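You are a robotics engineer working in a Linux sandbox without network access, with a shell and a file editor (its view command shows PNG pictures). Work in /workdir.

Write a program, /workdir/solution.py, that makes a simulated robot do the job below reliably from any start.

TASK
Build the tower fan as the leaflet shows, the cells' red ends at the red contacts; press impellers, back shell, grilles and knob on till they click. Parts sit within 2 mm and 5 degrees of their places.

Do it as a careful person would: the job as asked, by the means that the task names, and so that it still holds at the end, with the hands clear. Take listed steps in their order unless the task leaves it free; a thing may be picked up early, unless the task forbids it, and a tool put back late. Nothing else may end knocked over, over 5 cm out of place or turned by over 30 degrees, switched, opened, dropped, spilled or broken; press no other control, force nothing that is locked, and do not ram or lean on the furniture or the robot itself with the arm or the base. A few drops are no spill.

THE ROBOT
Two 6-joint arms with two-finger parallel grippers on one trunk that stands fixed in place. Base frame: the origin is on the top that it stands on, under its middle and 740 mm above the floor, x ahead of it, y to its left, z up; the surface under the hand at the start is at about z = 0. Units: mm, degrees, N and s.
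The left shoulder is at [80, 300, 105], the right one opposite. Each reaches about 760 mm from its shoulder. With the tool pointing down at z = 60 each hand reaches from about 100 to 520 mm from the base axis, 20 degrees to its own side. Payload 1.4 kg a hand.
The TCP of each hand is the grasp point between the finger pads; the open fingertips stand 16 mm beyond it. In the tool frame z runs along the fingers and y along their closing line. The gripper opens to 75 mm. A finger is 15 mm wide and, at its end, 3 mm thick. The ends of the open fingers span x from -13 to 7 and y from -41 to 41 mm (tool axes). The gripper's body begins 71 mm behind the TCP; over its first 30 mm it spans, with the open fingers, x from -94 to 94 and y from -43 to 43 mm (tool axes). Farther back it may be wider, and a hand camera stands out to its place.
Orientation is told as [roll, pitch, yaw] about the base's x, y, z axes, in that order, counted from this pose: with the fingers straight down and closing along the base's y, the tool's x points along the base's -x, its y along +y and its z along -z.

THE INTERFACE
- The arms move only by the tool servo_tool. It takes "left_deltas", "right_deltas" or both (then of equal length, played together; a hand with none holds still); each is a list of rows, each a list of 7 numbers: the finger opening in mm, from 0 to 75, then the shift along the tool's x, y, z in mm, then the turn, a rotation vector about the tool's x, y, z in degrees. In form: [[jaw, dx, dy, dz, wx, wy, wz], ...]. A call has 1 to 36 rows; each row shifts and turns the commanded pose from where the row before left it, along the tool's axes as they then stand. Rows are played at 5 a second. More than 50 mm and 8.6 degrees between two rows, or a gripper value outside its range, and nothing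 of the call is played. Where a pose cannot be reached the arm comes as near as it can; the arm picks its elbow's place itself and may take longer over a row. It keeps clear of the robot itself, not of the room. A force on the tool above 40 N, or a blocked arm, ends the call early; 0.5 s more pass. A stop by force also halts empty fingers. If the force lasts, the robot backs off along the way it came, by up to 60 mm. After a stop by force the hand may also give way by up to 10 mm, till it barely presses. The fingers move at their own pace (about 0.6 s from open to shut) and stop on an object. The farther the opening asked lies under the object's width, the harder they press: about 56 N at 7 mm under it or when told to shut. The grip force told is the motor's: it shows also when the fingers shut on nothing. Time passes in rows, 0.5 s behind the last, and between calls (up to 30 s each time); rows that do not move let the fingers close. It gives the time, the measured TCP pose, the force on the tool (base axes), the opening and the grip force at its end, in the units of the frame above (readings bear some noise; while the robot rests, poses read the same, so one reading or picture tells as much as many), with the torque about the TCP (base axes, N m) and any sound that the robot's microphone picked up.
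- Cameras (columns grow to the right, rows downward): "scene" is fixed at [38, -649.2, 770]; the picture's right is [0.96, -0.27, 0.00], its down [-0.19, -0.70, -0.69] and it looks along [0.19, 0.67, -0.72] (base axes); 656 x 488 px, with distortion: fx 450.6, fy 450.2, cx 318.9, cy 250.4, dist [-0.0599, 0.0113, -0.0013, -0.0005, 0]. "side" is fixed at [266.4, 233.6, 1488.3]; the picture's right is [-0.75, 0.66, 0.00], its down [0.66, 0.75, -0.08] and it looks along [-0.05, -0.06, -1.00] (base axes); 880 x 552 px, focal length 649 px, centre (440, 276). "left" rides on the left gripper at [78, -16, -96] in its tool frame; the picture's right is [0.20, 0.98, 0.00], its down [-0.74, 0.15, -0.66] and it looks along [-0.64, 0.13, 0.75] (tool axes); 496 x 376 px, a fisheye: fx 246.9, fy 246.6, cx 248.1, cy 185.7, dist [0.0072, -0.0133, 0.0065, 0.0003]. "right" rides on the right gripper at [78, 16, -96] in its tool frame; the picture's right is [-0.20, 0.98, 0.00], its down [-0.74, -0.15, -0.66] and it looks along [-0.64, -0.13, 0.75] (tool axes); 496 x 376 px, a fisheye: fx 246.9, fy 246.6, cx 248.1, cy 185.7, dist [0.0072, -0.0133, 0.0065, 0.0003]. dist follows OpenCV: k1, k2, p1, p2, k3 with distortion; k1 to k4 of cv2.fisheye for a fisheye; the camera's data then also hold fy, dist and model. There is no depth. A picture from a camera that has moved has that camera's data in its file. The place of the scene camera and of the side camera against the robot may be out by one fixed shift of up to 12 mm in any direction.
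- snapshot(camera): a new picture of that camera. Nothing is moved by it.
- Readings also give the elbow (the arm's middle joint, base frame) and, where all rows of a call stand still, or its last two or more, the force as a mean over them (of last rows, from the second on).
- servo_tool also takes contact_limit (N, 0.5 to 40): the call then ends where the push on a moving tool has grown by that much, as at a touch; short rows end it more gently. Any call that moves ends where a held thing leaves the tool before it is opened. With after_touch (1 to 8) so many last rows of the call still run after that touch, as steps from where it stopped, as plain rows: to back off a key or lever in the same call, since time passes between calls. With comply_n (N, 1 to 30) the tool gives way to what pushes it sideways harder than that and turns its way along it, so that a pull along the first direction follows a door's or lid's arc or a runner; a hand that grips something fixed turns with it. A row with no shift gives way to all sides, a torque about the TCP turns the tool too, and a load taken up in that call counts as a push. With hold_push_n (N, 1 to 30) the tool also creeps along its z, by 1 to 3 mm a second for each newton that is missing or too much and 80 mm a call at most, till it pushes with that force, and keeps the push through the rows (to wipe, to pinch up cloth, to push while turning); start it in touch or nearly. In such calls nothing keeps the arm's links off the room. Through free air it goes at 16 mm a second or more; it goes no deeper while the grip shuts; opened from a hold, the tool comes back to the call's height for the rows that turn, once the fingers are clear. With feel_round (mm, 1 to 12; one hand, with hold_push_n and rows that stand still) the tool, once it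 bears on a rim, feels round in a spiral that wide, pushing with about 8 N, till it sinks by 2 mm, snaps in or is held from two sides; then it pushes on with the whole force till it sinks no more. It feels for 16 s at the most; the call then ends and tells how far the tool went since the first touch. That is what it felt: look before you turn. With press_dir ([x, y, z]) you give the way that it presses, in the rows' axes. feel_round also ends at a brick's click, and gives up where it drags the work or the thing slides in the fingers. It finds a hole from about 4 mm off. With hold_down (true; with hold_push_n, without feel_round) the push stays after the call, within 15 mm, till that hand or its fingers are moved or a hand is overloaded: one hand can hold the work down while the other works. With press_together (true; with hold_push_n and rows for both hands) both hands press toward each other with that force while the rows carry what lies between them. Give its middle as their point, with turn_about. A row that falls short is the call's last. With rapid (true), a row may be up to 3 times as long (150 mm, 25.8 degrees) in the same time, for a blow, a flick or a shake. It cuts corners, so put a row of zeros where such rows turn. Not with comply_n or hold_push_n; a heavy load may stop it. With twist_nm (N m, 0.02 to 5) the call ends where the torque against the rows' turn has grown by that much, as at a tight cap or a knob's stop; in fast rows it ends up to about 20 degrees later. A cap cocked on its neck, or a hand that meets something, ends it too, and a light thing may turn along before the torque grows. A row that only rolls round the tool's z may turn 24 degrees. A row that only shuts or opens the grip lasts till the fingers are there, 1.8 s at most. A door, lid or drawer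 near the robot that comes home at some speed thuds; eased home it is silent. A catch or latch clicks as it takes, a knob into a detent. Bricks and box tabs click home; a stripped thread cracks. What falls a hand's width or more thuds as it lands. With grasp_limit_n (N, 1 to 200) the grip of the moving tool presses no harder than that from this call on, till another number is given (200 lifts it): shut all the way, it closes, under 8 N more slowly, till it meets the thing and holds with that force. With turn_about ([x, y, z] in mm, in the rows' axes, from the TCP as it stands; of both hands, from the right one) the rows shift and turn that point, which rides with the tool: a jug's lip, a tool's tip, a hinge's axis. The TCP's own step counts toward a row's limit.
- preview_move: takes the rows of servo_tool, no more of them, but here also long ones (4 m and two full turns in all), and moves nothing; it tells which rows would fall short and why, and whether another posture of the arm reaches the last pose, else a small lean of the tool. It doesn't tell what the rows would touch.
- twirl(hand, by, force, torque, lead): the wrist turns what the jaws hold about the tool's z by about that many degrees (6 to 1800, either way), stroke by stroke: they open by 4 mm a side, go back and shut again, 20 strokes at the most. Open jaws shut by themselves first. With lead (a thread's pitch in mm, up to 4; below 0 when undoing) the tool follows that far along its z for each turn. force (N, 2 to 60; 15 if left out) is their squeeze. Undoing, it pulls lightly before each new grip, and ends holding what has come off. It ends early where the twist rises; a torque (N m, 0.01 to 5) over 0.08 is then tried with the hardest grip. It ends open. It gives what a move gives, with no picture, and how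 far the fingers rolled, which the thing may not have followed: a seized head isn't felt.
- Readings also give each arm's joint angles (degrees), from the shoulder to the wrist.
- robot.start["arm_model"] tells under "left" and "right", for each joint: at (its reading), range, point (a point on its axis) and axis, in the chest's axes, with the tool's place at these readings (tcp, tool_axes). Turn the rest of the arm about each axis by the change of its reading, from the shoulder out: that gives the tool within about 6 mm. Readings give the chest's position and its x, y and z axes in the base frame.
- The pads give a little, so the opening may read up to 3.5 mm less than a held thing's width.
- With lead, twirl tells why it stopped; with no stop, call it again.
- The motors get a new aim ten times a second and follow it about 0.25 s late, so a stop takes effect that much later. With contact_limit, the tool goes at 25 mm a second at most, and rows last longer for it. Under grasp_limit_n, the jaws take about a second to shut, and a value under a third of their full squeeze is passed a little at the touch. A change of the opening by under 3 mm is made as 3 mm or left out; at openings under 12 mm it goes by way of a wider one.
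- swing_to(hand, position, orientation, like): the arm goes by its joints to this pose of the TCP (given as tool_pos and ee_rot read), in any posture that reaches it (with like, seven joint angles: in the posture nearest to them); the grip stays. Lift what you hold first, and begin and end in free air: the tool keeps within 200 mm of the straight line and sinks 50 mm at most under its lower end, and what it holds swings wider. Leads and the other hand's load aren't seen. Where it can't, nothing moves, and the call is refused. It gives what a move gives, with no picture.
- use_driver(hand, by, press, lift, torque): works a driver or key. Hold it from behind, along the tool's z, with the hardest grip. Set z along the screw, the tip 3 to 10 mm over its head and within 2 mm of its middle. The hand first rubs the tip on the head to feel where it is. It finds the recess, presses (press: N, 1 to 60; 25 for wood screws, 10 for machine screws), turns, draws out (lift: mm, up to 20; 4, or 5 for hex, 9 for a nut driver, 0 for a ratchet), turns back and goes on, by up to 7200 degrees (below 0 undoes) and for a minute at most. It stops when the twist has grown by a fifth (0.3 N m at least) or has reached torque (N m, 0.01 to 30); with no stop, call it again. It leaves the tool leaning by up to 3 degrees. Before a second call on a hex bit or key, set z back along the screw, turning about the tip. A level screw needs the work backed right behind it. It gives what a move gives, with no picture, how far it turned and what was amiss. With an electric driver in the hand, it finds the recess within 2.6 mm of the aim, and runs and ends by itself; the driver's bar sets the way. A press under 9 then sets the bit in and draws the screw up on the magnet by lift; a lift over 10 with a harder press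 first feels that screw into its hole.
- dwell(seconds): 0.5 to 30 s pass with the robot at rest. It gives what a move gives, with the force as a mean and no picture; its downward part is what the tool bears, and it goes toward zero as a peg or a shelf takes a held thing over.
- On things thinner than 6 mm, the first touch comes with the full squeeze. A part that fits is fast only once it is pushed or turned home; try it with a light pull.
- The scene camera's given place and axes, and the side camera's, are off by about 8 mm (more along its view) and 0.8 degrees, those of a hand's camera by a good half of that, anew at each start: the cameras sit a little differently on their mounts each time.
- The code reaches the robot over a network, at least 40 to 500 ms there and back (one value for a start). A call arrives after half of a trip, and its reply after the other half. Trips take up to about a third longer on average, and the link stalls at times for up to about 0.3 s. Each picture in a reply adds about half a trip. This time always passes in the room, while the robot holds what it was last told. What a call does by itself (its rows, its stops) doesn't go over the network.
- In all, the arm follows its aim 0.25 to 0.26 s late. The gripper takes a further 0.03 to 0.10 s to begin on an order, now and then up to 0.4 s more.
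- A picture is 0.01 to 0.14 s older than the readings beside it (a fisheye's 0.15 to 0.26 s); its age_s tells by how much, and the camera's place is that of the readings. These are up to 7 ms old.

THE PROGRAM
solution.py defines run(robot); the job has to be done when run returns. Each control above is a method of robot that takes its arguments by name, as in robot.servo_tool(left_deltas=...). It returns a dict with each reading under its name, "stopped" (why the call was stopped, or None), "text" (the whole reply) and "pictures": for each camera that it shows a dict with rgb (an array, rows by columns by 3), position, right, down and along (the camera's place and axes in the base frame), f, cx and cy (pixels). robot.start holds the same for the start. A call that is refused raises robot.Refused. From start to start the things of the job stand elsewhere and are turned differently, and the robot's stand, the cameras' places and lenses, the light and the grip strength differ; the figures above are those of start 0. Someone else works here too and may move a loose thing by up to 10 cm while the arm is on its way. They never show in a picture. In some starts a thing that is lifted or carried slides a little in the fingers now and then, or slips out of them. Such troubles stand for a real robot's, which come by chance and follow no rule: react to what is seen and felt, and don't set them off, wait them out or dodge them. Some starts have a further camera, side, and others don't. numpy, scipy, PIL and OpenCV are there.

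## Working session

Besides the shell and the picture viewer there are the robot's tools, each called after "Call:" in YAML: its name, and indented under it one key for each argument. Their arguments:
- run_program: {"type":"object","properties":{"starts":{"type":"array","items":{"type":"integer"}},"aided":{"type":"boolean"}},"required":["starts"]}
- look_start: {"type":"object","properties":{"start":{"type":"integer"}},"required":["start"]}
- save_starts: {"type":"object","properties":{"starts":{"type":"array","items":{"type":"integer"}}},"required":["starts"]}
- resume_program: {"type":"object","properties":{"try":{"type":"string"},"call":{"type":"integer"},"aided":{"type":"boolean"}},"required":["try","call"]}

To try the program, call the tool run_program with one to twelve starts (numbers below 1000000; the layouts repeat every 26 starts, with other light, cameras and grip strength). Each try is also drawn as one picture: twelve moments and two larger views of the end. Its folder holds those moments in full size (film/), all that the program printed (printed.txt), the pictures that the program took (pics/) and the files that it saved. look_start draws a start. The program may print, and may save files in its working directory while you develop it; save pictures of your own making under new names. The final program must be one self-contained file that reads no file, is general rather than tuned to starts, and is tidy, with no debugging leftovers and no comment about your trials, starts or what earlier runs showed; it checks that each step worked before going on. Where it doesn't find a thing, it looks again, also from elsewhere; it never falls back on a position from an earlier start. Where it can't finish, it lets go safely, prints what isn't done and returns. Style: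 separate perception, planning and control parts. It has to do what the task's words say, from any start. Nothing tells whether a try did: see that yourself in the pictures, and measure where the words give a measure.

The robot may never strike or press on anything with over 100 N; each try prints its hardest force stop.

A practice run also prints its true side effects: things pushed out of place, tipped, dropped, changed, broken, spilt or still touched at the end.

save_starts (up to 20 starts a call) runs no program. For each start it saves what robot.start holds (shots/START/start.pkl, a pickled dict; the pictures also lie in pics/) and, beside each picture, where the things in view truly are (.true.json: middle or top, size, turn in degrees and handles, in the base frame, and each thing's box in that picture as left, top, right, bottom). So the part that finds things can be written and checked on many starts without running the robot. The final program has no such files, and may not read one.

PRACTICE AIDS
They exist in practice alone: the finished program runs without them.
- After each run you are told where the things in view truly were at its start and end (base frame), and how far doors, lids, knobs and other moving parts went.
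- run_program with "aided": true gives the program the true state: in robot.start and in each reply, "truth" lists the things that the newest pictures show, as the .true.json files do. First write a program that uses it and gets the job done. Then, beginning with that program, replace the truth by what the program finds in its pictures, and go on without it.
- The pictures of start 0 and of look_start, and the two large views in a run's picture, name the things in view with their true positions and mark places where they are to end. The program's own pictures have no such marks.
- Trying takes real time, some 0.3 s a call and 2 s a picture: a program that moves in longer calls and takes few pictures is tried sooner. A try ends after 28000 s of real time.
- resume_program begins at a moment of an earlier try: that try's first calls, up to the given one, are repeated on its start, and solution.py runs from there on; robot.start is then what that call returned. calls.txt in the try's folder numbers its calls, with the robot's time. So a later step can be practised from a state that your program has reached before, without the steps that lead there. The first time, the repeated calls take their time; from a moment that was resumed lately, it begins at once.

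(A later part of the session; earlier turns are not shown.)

View /workdir/v/a.png

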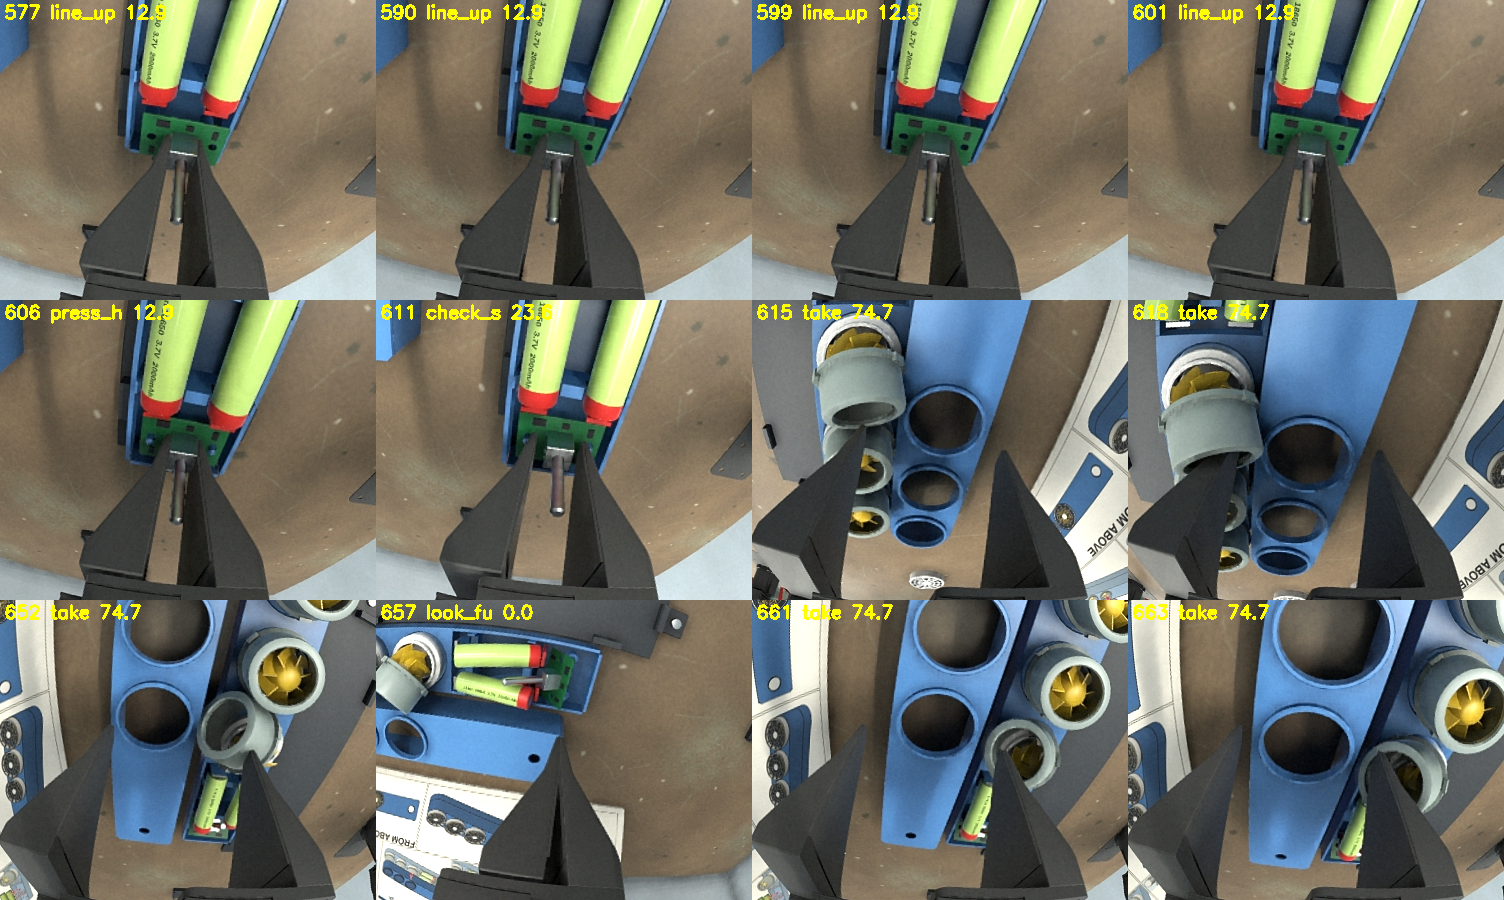

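```bash
cd /workdir && wc -l src/*.py && cat build.sh && cat src/n_job.py
```

```text
    95 src/a_head.py
    75 src/b_kin.py
   119 src/c_pic.py
   193 src/d_shapes.py
   109 src/e_fit.py
   104 src/f_rig.py
   147 src/g_find.py
   277 src/h_world.py
   193 src/k_plan.py
   215 src/l_grasp.py
   200 src/m_arm.py
   385 src/n_job.py
  2112 total
#!/bin/bash
cd /workdir && cat src/*.py > fan.py && python3 -c "import fan"
# ================================================= control: moving and looking about

SCAN = np.array([[10, 7, 95, 72, 60, 95], [-14, 8, 84, 74, 79, 85], [20, 8, 92, 75, 90, 20], [-4, 10, 90, 84, 106, -32],
                 [14, -12, 125, 83, 138, -80], [29, -13, 127, 74, 136, -103]], float)


class Workplace:
    """Both arms, and what they know of the room."""

    def __init__(self, robot):
        self.world = World()
        self.arms = [Arm(robot, hand) for hand in SIDES]
        self.rigs = [arm.rig for arm in self.arms]
        self.parked = set()

    def arm_of(self, rig):
        return self.arms[self.rigs.index(rig)]

    @contextlib.contextmanager
    def minding(self, rig, tool):
        """Remembers a pose of the tool if the step that goes there doesn't work."""
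        try:
            yield
        except Trouble as trouble:
            if not isinstance(trouble, Displaced):
                self.world.mishaps.append((rig, tool))
            raise

    def cross(self, arm, goal, jaw, rest):
        hand = hand_balls(arm.side, round(max(jaw or 0, arm.width)))
        if arm.load:
            hand = np.vstack([hand, load_balls(arm.load.part.kind, arm.load.held)])
        paths = [] if goal is None else routes(Space(self.world, arm.rig), arm.angles, goal, hand)
        path = next(filter(arm.reaches, itertools.islice(paths, 5)), None)
        if path is None:
            raise Trouble(f'the {arm.hand} arm has no way to its place')
        arm.follow(path, jaw, rest)

    def park(self, arm):
        if arm not in self.parked:
            self.cross(arm, arm.rig.angles(parking(self.world, arm.side)[0], 0), None, 0)
            self.parked.add(arm)

    def travel(self, arm, goal, jaw=None):
        """Takes an arm to link angles, with the other arm out of its way."""
        for other in self.arms:
            if other is not arm:
                self.park(other)
        self.parked.discard(arm)
        self.cross(arm, goal, jaw, 2)

    def survey(self):
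        """Looks over the table with both hands, finds the parts, and calibrates the arms on them."""
        world = self.world
        for turn in (0, 8, 16):
            if world.shell is None:
                for arm in self.arms:
                    self.scan(arm, SCAN - (turn, turn / 2, 0, 0, 0, 0))
                world.shell = find_shell(world.views, front_outline, SHELL_TOP)
        if world.shell is None:
            raise Trouble('the front shell is not to be seen')
        world.draw_map()
        self.calibrate_on_shell(True)
        self.calibrate_on_shell(False)
        for arm in self.arms:
            world.views += self.views_of_shell(arm)
        sightings = self.calibrate_on_shell(False)
        for _ in range(2):
            world.start_over()
            for view in world.views:
                world.take_stock(view)
            calibrate_on_parts(world, self.rigs, sightings)
        world.draw_map()
        for _ in range(6):
            if any(world.lacks(kind) for kind in KIT):
                self.look_further()

    def scan(self, arm, postures):
        """Looks round from high up, and sees from the fingers, open and shut, how the camera sits on the hand."""
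        views = []
        for count, goal in enumerate(postures):
            path = [lifted(arm.rig, angles, 125) for angles in between(arm.angles, goal, 6)]
            arm.follow(path + [goal], 0 if count % 2 else 75, rest=2)
            views.append(arm.snapshot())
        arm.rig.learn_mount([view.picture for view in views[:5]])
        for view in views:
            hide_hand(view.picture, arm.rig.mount)
        self.world.views += views

    def views_of_shell(self, arm):
        views = []
        for goal in shell_views(self.world, arm.rig):
            with contextlib.suppress(Trouble):
                self.travel(arm, goal, 0)
                views.append(arm.look())
        return views

    def calibrate_on_shell(self, widely):
        world = self.world
        sightings = [(view, 'shell', fit) for view in world.views
                     for fit in [sight_front_shell(view, world.shell, widely)] if fit]
        places = {'shell': world.shell}
        calibrate(self.rigs, places, sightings, 5)
        world.shell = places['shell']
        return sightings

    def look_further(self):
        """Looks where parts are likeliest to lie unseen."""
        rig, goal = best_view(self.world, self.rigs)
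        with contextlib.suppress(Trouble), self.minding(rig, rig.tool(goal)):
            self.travel(self.arm_of(rig), goal, 0)
            view = self.arm_of(rig).look()
            self.world.seek_back_shell([view])
            self.world.take_stock(view)

    def search(self, kind):
        """Looks from place to place till a loose part of a kind is known."""
        for _ in range(30):
            if self.world.of_kind(kind):
                return
            self.look_further()
        raise Trouble(f'no {kind.name} is to be seen')


# ================================================================== control: the job

NUDGES = [(0, 0), (1, 0), (-1, 0), (0, 1), (0, -1), (1.6, 0.8), (-1.6, -0.8), (1.6, -0.8), (-1.6, 0.8)]
SEATED = 2.6                                            # a part that is no higher over its seat has gone in


@dataclass
class Load:
    """A held part, with its pose in the tool's frame as it was gripped and as it was last seen."""
    part: Part
    grasp: Grasp
    gripped: np.ndarray
    held: np.ndarray


class Builder(Workplace):
    """Takes the parts one by one and builds them in."""

    def __init__(self, robot):
        super().__init__(robot)
        self.shell = None                               # the front shell's pose as the working arm last saw it

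    def build(self):
        self.survey()
        for kind, count in KIT.items():
            for _ in range(7 + 5 * count):
                if free_seats(self.world, kind):
                    self.search(kind)
                    try:
                        self.advance(kind)
                    except Trouble as trouble:
                        print(f'Trying again: {trouble}.')
                        self.recover()
            if free_seats(self.world, kind):
                raise Trouble(f'a {kind.name} could not be built in')

    def advance(self, kind):
        """Builds in a part of a kind, or moves it to where it can be taken for that."""
        plan = plan_next(self.world, self.rigs, kind)
        if plan is None:
            for part in self.world.of_kind(kind):
                self.world.lose(part, part.pose)
            raise Trouble(f'no arm can take a {kind.name} where it seems to lie')
        rig, arm = plan.take.rig, self.arm_of(plan.take.rig)
        with self.minding(rig, plan.take.tool(kind, grasp_frame(kind, plan.part.pose))):
            self.take(arm, plan.part, plan.take)
        with self.minding(rig, plan.put.tool(kind, self.world.shell @ plan.frame if plan.seated else plan.frame)):
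            if plan.seated:
                self.insert(arm, plan)
                self.check_seated(arm, plan)
            else:
                self.put_down(arm, plan.put, plan.frame)

    def recover(self):
        """Gets the hands free and clear after a step that did not work."""
        for arm in self.arms:
            for _ in range(4):
                with contextlib.suppress(Trouble):
                    self.clear(arm)
                    break
            else:
                raise Trouble(f'the {arm.hand} hand does not get clear')

    def clear(self, arm):
        if arm.load and arm.width < HANDLING[arm.load.part.kind].width - 7:
            self.world.lose(arm.load.part, levelled(arm.tool, 0))
            arm.load = None
        if arm not in self.parked and arm.tool[2, 3] < 115:
            arm.rise(min(55, 120 - arm.tool[2, 3]))
        if arm.load:
            self.put_down(arm, arm.load.grasp, grasp_frame(arm.load.part.kind, arm.load.part.pose))

    def finish(self):
        for arm in self.arms:
            with contextlib.suppress(Trouble):
                self.clear(arm)
            with contextlib.suppress(Trouble):
                self.park(arm)

    # ------------------------------------------------------------ on the table

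    def take(self, arm, part, grasp):
        """Grasps a part that lies on the table, and lifts it."""
        kind, how, planned = part.kind, HANDLING[part.kind], grasp_frame(part.kind, part.pose)
        self.travel(arm, stance(arm.rig, raised(grasp.tool(kind, planned), HOVER)), grasp.opening(kind))
        view = arm.look()
        self.world.take_stock(view)
        seen, tool = self.aim_at(view, part, grasp, planned, 18)
        fresh = rated_on_table(Space(self.world, arm.rig, part), grasp, kind, grasp_frame(kind, part.pose))
        if fresh is None or fresh.ease < min(grasp.ease - 10, EASY):
            raise Displaced(f'there is less room round the {kind.name} than it seemed')
        arm.go_straight(raised(tool, APPROACH), 15)
        seen, tool = self.aim_at(arm.look(), part, grasp, planned, 4)
        arm.lower(tool, 1.3 if kind is CELL else 2)
        held = inv(arm.tool) @ seen @ grasp.rolled
        held[1, 3] = 0
        arm.grip(0)
        width = arm.width
        if abs(width - how.width) > 3.5:
            arm.grip(grasp.opening(kind))
            raise Trouble(f'the fingers shut to {width} mm on the {kind.name}')
        arm.load = Load(part, grasp, held, held)
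        self.world.loose.remove(part)
        arm.rise(25)
        self.sight_load(arm, arm.look())

    def aim_at(self, view, part, grasp, planned, doubt):
        """A loose part's pose as a view shows it, and the tool's pose on it."""
        seen = locate(view, part, doubt) if part in self.world.loose else None
        if seen is None:
            self.world.lose(part, part.pose)
            raise Displaced(f'the {part.kind.name} is not where it was')
        part.pose = levelled(seen, lying_height(part.kind, seen))
        frame = grasp_frame(part.kind, seen)
        shift = twist_of(inv(planned) @ frame)
        if norm(shift[:2]) > 20 or abs(shift[5]) > 10:
            raise Displaced(f'the {part.kind.name} has moved')
        return seen, grasp.tool(part.kind, frame)

    def put_down(self, arm, grasp, frame):
        """Puts the held part down at a frame on the table."""
        load, kind = arm.load, arm.load.part.kind
        self.travel(arm, stance(arm.rig, raised(grasp.placing(kind, load.held, frame), 35)))
        self.sight_load(arm, arm.look())
        tool = grasp.placing(kind, load.held, frame)
        arm.go_straight(raised(tool, 7), 10)
        self.sink(arm, tool, -1.5)
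        load.part.pose = levelled(arm.tool @ load.held @ inv(grasp.rolled), frame[2, 3])
        self.world.loose.append(load.part)
        self.let_go(arm, grasp.opening(kind))

    def sink(self, arm, tool, low, entry=math.inf):
        """Lowers the held part in light steps toward a pose of the tool, till it is that low over it or stops.

        Down to the height entry only the shoulder turns, which keeps the part best in line. Gives the height.
        """
        held, stalls = arm.load.held, 0
        height = ((arm.tool - tool) @ held)[2, 3]
        while height > low and stalls < 3:
            if height > entry - 1.5 > 0:
                arm.follow([arm.dipped(held, max(4, height - entry + 2.5))], rest=2, free=False, force=2.5 * stalls)
            else:
                arm.go_straight(raised(tool, height - 4), 2.5, False, 2.5 * stalls)
            height, before = ((arm.tool - tool) @ held)[2, 3], height
            stalls = stalls + 1 if before - height < 1 else 0
        return height

    def let_go(self, arm, jaw):
        arm.grip(jaw)
        arm.load = None
        arm.rise(40)

    def sight_load(self, arm, view):
        """Updates the pose of the held part, which may have slid in the fingers, from a view."""
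        load, kind = arm.load, arm.load.part.kind
        if arm.width < HANDLING[kind].width - 7:
            raise Displaced(f'the {kind.name} has slipped out')
        fit = fit_held(view.picture, kind, arm.rig.mount, load.gripped)
        load.held = arm.rig.mount @ fit.seen_at
        return fit

    # ------------------------------------------------------------ in the shell

    def insert(self, arm, plan):
        """Lowers the held part into its seat and presses it home. Where it catches, it tries a little aside."""
        kind, how = plan.part.kind, HANDLING[plan.part.kind]
        self.shell = self.world.shell
        tool = raised(plan.put.placing(kind, arm.load.held, self.shell @ plan.frame), how.clear)
        if kind is BACK:
            self.look_past(arm, tool)
        self.travel(arm, stance(arm.rig, raised(tool, 12)))
        tool = self.sight_seat(arm, plan)
        slide = inv(arm.load.gripped) @ arm.load.held
        if slide[2, 3] < -4.5 or tilt_of(slide) > 4:
            raise Displaced(f'the {kind.name} has slid in the fingers')
        arm.go_straight(raised(tool, how.clear), 5)
        arm.settle(raised(tool, how.clear))
        arm.clicked = False
        for nudge in NUDGES:
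            if (arm.tool - tool)[2, 3] < how.entry + 2:
                arm.go_straight(raised(tool, how.entry + 9), 6, False)
            if not 2 < (arm.tool - tool)[2, 3] - how.entry < 7:
                arm.go_straight(raised(tool, how.entry + 4.5), 6)
            tool = self.line_up(arm, plan, nudge)
            if self.sink(arm, tool, 1, how.entry) < SEATED + how.clicks and self.press_home(arm, plan):
                return
        raise Trouble(f'the {kind.name} does not go in')

    def look_past(self, arm, tool):
        """Looks at the assembly from a little aside, since the held back shell would hide it."""
        space, hand = Space(self.world, arm.rig), hand_balls(arm.side, 60)
        sides = [stance(arm.rig, pose(side * 50 * self.shell[:3, 1]) @ raised(tool, 4)) for side in (-1, 1)]
        self.travel(arm, max((angles for angles in sides if angles is not None), default=None,
                             key=lambda angles: min(20, space.room(angles, hand)) + min(10, joint_margin(angles))))
        view = arm.look()
        self.sight_load(arm, view)
        self.sight_assembly(arm, view)

    def sight_assembly(self, arm, view):
        """Updates the front shell's pose from a view, unless too little of it shows."""
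        world, hidden = self.world, view.picture.hidden
        if arm.load:
            hidden = hiding(view.picture, arm.load.part.kind, inv(arm.rig.mount) @ arm.load.held)
        fit = fit_outline(view.picture, assembly_outline(world.built), inv(view.camera) @ world.shell,
                          (2, 2, 1, 0.4, 0.4, 0.5), (8, 6, 4, 3, 2, 2), hidden)
        if fit.shown > 0.1 and fit.support > 0.6:
            self.shell = view.camera @ fit.seen_at
            world.shell = moved(world.shell, twist_of(inv(world.shell) @ self.shell) * (0.2, 0.2, 0, 0, 0, 0.2))
        return fit

    def sight_seat(self, arm, plan):
        """Looks at the held part and the assembly, and gives the tool's pose that seats the part."""
        view = arm.look()
        self.sight_load(arm, view)
        self.sight_assembly(arm, view)
        return plan.put.placing(plan.part.kind, arm.load.held, self.shell @ plan.frame)

    def line_up(self, arm, plan, nudge):
        """Brings the held part closely over its seat, moved by a nudge. Gives the tool's pose that seats it there."""
        kind, how = plan.part.kind, HANDLING[plan.part.kind]
        span = max(math.hypot(x, y) + radius for x, y, radius, _ in kind.bodies) if how.across else 0
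        for _ in range(4):
            tool = pose(self.shell[:3, :2] @ nudge) @ self.sight_seat(arm, plan)
            held = arm.load.held
            entry = raised(tool, how.entry) @ held
            if norm(arm.miss(held, entry, span)) < how.slack:
                break
            arm.trim(held, entry, span, 0.75 * how.slack)
        return tool

    def press_home(self, arm, plan):
        """Presses the held part down; one that clicks, harder and harder till it does. Tells whether it is home."""
        clicks = HANDLING[plan.part.kind].clicks
        for force in (14, 18, 22, 26, 30, 33) if clicks else (5,):
            if not arm.clicked:
                arm.press(force)
        arm.relax()
        tool = self.sight_seat(arm, plan)
        return arm.clicked if clicks else ((arm.tool - tool) @ arm.load.held)[2, 3] < SEATED

    def check_seated(self, arm, plan):
        """Lets go of a part that has gone in, and looks whether it sits in its place."""
        kind, world = plan.part.kind, self.world
        turned = flat(*plan.frame[:3, 3], yaw_of(inv(self.shell) @ arm.tool @ arm.load.held))
        part = Part(kind, plan.frame if HANDLING[kind].across else turned)
        world.built.append(part)
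        self.let_go(arm, arm.width + (7 if kind is CELL else 11))
        view = arm.look()
        self.sight_assembly(arm, view)
        fit = fit_seated(view, self.shell, part, world.built)
        return fit, twist_of(inv(self.shell @ part.pose) @ view.camera @ fit.seen_at)


def run(robot):
    builder = Builder(robot)
    try:
        builder.build()
        print('The fan is built.')
    except Trouble as trouble:
        print(f'Not done: {trouble}.')
    builder.finish()
```

```bash
cd /workdir && cat src/a_head.py src/l_grasp.py
```

```text
"""Builds the tower fan with two arms, by sight from the hand cameras.

Units are mm, degrees and N. Poses are 4x4 matrices. A small change of pose is a
"twist": a shift followed by a rotation vector.
"""
import contextlib
import functools
import itertools
import math
from dataclasses import dataclass, replace
from typing import Callable

import cv2
import numpy as np

RAD = math.pi / 180
SIDES = {'left': 1, 'right': -1}


class Trouble(Exception):
    """A step that did not work."""


class Displaced(Trouble):
    """A thing is not where it was."""


# ======================================================================= geometry

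def rot(vector):
    return cv2.Rodrigues(np.array(vector, float) * RAD)[0]


def rotvec(matrix):
    sine = np.array([matrix[2, 1] - matrix[1, 2], matrix[0, 2] - matrix[2, 0], matrix[1, 0] - matrix[0, 1]]) / 2
    if matrix[0, 0] + matrix[1, 1] + matrix[2, 2] < 2.99:
        return cv2.Rodrigues(np.ascontiguousarray(matrix[:3, :3]))[0].ravel() / RAD
    return sine / np.sinc(math.asin(norm(sine)) / math.pi) / RAD


def pose(shift=(0, 0, 0), turn=(0, 0, 0)):
    out = np.eye(4)
    out[:3, :3] = rot(turn)
    out[:3, 3] = shift
    return out


def moved(frame, twist):
    return frame @ pose(twist[:3], twist[3:])


def twist_of(frame):
    return np.concatenate([frame[:3, 3], rotvec(frame)])


def inv(frame):
    out = np.eye(4)
    out[:3, :3] = frame[:3, :3].T
    out[:3, 3] = -frame[:3, 3] @ frame[:3, :3]
    return out


def apply(frame, points):
    return np.asarray(points, float) @ frame[:3, :3].T + frame[:3, 3]


def adjoint(frame):
    """Turns a twist given in the frame into one given in its parent."""
    x, y, z = frame[:3, 3] * RAD
    out = np.zeros((6, 6))
    out[:3, :3] = out[3:, 3:] = frame[:3, :3]
    out[:3, 3:] = np.array([[0, -z, y], [z, 0, -x], [-y, x, 0]]) @ frame[:3, :3]
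    return out


def norm(vectors):
    return np.sqrt((np.asarray(vectors) ** 2).sum(-1))


def yaw_of(frame):
    return math.atan2(frame[1, 0], frame[0, 0]) / RAD


def tilt_of(frame):
    return math.acos(min(1.0, max(-1.0, frame[2, 2]))) / RAD


def flat(x, y, z=0.0, yaw=0.0):
    return pose((x, y, z), (0, 0, yaw))


def wrap(angle, period=360.0):
    return (angle + period / 2) % period - period / 2


# ======================================================= planning: grasps and seats

@dataclass(frozen=True)
class Handling:
    """How a kind of part is held and built in."""
    height: float                                       # of the fingertips over the part's underside
    width: float                                        # that the gripper reads when it holds the part
    across: tuple                                       # the hand's yaws against the part; none if any will do
    seat: float                                         # height of its underside in the front shell's frame
    clear: float                                        # this far over its seat it is clear of everything
    entry: float                                        # and this far over it a close fit begins
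    slack: float                                        # how far off it may be aimed there
    clicks: bool


HANDLING = {
    MOTOR: Handling(20, 48.7, (), -15.1, 19.5, 15.1, 0.8, False),
    IMPELLER: Handling(5, 33.0, (), 16.4, 12, 7, 0.8, True),
    DUCT: Handling(10.5, 47.0, (), 11.3, 24, 5.5, 0.8, False),
    CELL: Handling(5.8, 16.4, (0, 180), -3.9, 17, 12.5, 0.6, False),
    BOARD: Handling(7.5, 12.8, (0, 90, 180, 270), -2.3, 16, 6.5, 0.5, False),
    BACK: Handling(17, 59.6, (0, 180), 0.8, 54, 13, 0.8, True),
    GRILLE: Handling(4.3, 56.6, (), 40, 15, 3, 0.8, True),
    KNOB: Handling(5, 20.5, (), 40, 14, 9, 0.6, True),
}
SEATS = {MOTOR: [(x, 0) for x in WELLS], IMPELLER: [(x, 0) for x in WELLS], DUCT: [(x, 0) for x in WELLS],
         CELL: [(-73.5, -15.5), (-73.5, 15.5)], BOARD: [(BOARD_X, 0)], BACK: [(0, 0)],
         GRILLE: [(x, 0) for x in WELLS], KNOB: [(BOARD_X, 0)]}
FINGERTIP = np.array([-1.5, 0, 15.2])
HOVER = 55.0                                            # the hand looks at a part from this far over its grasp
APPROACH = 20.0                                         # and comes straight down to it from this far
SEAT_LEANS, TABLE_LEANS = (0, 8, 16), range(-24, 41, 8)
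EASY = 4.0                                              # a grasp of less ease is worth a detour


@dataclass(frozen=True)
class Grasp:
    """A way for an arm to hold a part."""
    rig: Rig
    yaw: float                                          # of the hand against the part
    lean: float                                         # of the fingers, about their closing line
    roll: float                                         # of the hand round a cell's axis
    ease: float = 0.0

    @property
    def rolled(self):
        return CELL_AXIS @ flat(0, 0, 0, self.roll) @ inv(CELL_AXIS)

    def tool(self, kind, frame):
        """The tool's pose on a part that lies at a level frame."""
        tips = frame @ self.rolled @ flat(0, 0, HANDLING[kind].height + 4 * abs(math.sin(self.lean * RAD)), self.yaw)
        return tips @ DOWN @ pose(turn=(0, -self.lean, 0)) @ pose(-FINGERTIP)

    def placing(self, kind, held, frame):
        """The tool's pose that brings a part to a frame; held is the part's true pose in the tool's frame."""
        turn = yaw_of(inv(frame @ self.rolled) @ self.tool(kind, frame) @ held)
        if HANDLING[kind].across:
            turn = kind.period * round(turn / kind.period)
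        return frame @ self.rolled @ flat(0, 0, 0, turn) @ inv(held)

    def opening(self, kind):
        return min(75.0, HANDLING[kind].width + 20 - 0.4 * abs(self.roll))


@dataclass(frozen=True)
class Plan:
    """To take a part and bring it to a frame: its seat or, on the way there, a place on the table."""
    ease: float
    part: Part
    take: Grasp
    put: Grasp
    frame: np.ndarray
    seated: bool


def grasp_frame(kind, frame):
    """The frame that the grasps of a part on the table are counted in."""
    return frame if HANDLING[kind].across else flat(*frame[:3, 3])


def rated(space, grasp, tool, rise, hover, hand):
    """The grasp with its ease, for a tool that comes from hover mm over a pose, the last rise mm straight down.

    It counts less if it is like one that did not work.
    """
    rig = grasp.rig
    postures = [reach(rig, tool), reach(rig, raised(tool, rise))]
    if any(angles is None for angles in postures):
        return None
    margin, room = min(12, *(joint_margin(angles - rig.offset) for angles in postures)), 15
    for angles in postures + [stance(rig, raised(tool, hover))]:
        room = -99 if angles is None else min(room, space.room(angles, hand))
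        if room < -12:
            return None
    ease = min(room, 4 * room) + 0.5 * margin - 0.02 * abs(postures[0][5]) - 20 * space.world.blame(rig, tool)
    return replace(grasp, ease=ease - 0.3 * max(grasp.lean, -1.5 * grasp.lean) - 0.4 * abs(grasp.roll))


def all_grasps(rig, kind, leans, rolls=(0,)):
    return [Grasp(rig, *way) for way in itertools.product(HANDLING[kind].across or range(0, 360, 15), leans, rolls)]


def rated_on_table(space, grasp, kind, frame):
    return rated(space, grasp, grasp.tool(kind, frame), APPROACH, HOVER, hand_balls(grasp.rig.side, grasp.opening(kind)))


def table_grasps(world, rigs, part, frame, leans):
    """The ways to take a part from a frame on the table, or to put it there."""
    kind, found = part.kind, []
    rolls = (0, -10, 10, -20, 20) if kind is CELL and frame[2, 3] == 0 else (0,)
    for rig in rigs:
        if norm(frame[:2, 3] - foot_of(rig)) < 720:
            space = Space(world, rig, part)
            found += [rated_on_table(space, grasp, kind, frame) for grasp in all_grasps(rig, kind, leans, rolls)]
    return list(filter(None, found))


def seat_grasps(world, rigs, kind, seat):
    """The ways to hold a part while it is built in. The fingers have most room at the shell's sides."""
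    found, rise = [], HANDLING[kind].clear + 4
    for rig in rigs:
        space = Space(world, rig)
        for grasp in all_grasps(rig, kind, SEAT_LEANS):
            off_line = abs(wrap(grasp.yaw, 180))
            if off_line <= (30 if kind is GRILLE else 90):
                grasp = rated(space, grasp, grasp.tool(kind, world.shell @ seat), rise, rise + 8, hand_balls(rig.side, None))
                found += [replace(grasp, ease=grasp.ease - 0.06 * off_line)] if grasp else []
    return found


def free_seats(world, kind):
    seats = [flat(x, y, HANDLING[kind].seat) for x, y in SEATS[kind]]
    return [seat for seat in seats
            if not any(part.kind is kind and norm((part.pose - seat)[:2, 3]) < 10 for part in world.built)]


def best_of(plans):
    return max(filter(None, plans), key=lambda plan: plan.ease, default=None)


def jointly(*eases):
    return 0.8 * min(eases) + 0.2 * max(eases)


def pair_up(part, takes, puts, frame, seated):
    """The best plan from a way to take a part and a way to put it that hold it alike, or None."""
    period = part.kind.period if HANDLING[part.kind].across else 15
    return best_of(Plan(jointly(take.ease, put.ease), part, take, put, frame, seated) for take in takes for put in puts
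                   if take.rig is put.rig and take.lean == put.lean and wrap(take.yaw - put.yaw, period) == 0)


def free_places(world, part):
    """Level frames on the bare table where a part would have room."""
    posts, bare = np.vstack([world.posts(part), FIXTURES]), distance_from(~world.table)
    frames = []
    for yaw in range(0, round(part.kind.period), 15) if HANDLING[part.kind].across else [0]:
        spots = MAP[::2, ::2][(bare[::2, ::2] > 24) & (abs(MAP[::2, ::2] - (300, 0, 0)) < (185, 480, 1)).all(2)]
        bodies = np.array(bodies_at(part.kind.bodies, flat(0, 0, 0, yaw)))
        middles = spots[:, None, :2] + bodies[:, :2]
        gaps = (norm(middles[:, :, None] - posts[:, :2]) - posts[:, 2]).min(2) - bodies[:, 2]
        edges = bare[map_index(middles)] - bodies[:, 2]
        rooms = np.minimum(gaps.min(1), edges.min(1) + 12)
        frames += [(min(room, 35), flat(*spot, yaw)) for spot, room in zip(spots, rooms) if room > 16]
    return frames


def plan_detour(world, rigs, part, seat, puts):
    """A plan to put a part down at a place from where an arm can build it in, or None."""
    def best_few(grasps):
        top = max((grasp.ease for grasp in grasps), default=0)
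        return [grasp for grasp in grasps if grasp.ease > top - 8]

    def promise(place):
        room, frame = place
        first, second = (min(norm(frame[:2, 3] - foot_of(rig)) for rig in arms) for arms in (takers, builders))
        return room - 0.25 * max(0, first - 400) - 0.25 * max(0, second - 350) - 0.2 * max(0, 200 - min(first, second))

    takes = best_few(table_grasps(world, rigs, part, grasp_frame(part.kind, part.pose), TABLE_LEANS))
    puts = best_few(puts)
    if not takes or not puts:
        return None
    takers, builders = ({grasp.rig for grasp in grasps} for grasps in (takes, puts))
    tried, plans = [], []
    for _, frame in sorted(free_places(world, part), key=promise, reverse=True):
        if any(norm(frame[:2, 3] - other[:2, 3]) + abs(wrap(yaw_of(frame) - yaw_of(other))) < 40 for other in tried):
            continue
        tried.append(frame)
        there = table_grasps(world, rigs, part, frame, {grasp.lean for grasp in takes + puts})
        first, second = pair_up(part, takes, there, frame, False), pair_up(part, there, puts, seat, True)
        if first and second:
            plans.append(replace(first, ease=min(first.ease, second.ease) - 5))
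        if len(plans) >= 5 or len(tried) >= 150:
            break
    return best_of(plans)


def plan_next(world, rigs, kind):
    """A plan that brings a loose part of a kind nearer to a free seat, or None.

    The parts are shared out among the seats so that as few as can be need a detour.
    """
    parts, seats = world.of_kind(kind), free_seats(world, kind)
    takes = [table_grasps(world, rigs, part, grasp_frame(kind, part.pose), SEAT_LEANS) for part in parts]
    puts = [seat_grasps(world, rigs, kind, seat) for seat in seats]
    direct = {(p, s): pair_up(parts[p], takes[p], puts[s], seats[s], True)
              for p in range(len(parts)) for s in range(len(seats))}
    easy = {pair: plan for pair, plan in direct.items() if plan and plan.ease > EASY}
    shares = [[easy[p, s] for s, p in enumerate(order) if (p, s) in easy]
              for order in itertools.permutations(range(max(len(parts), len(seats))), len(seats))]
    share = max(shares, key=lambda plans: sum(10 + plan.ease for plan in plans))
    if share:
        return share[0]
    return best_of([*direct.values()] + [plan_detour(world, rigs, part, seats[0], puts[0]) for part in parts])
```

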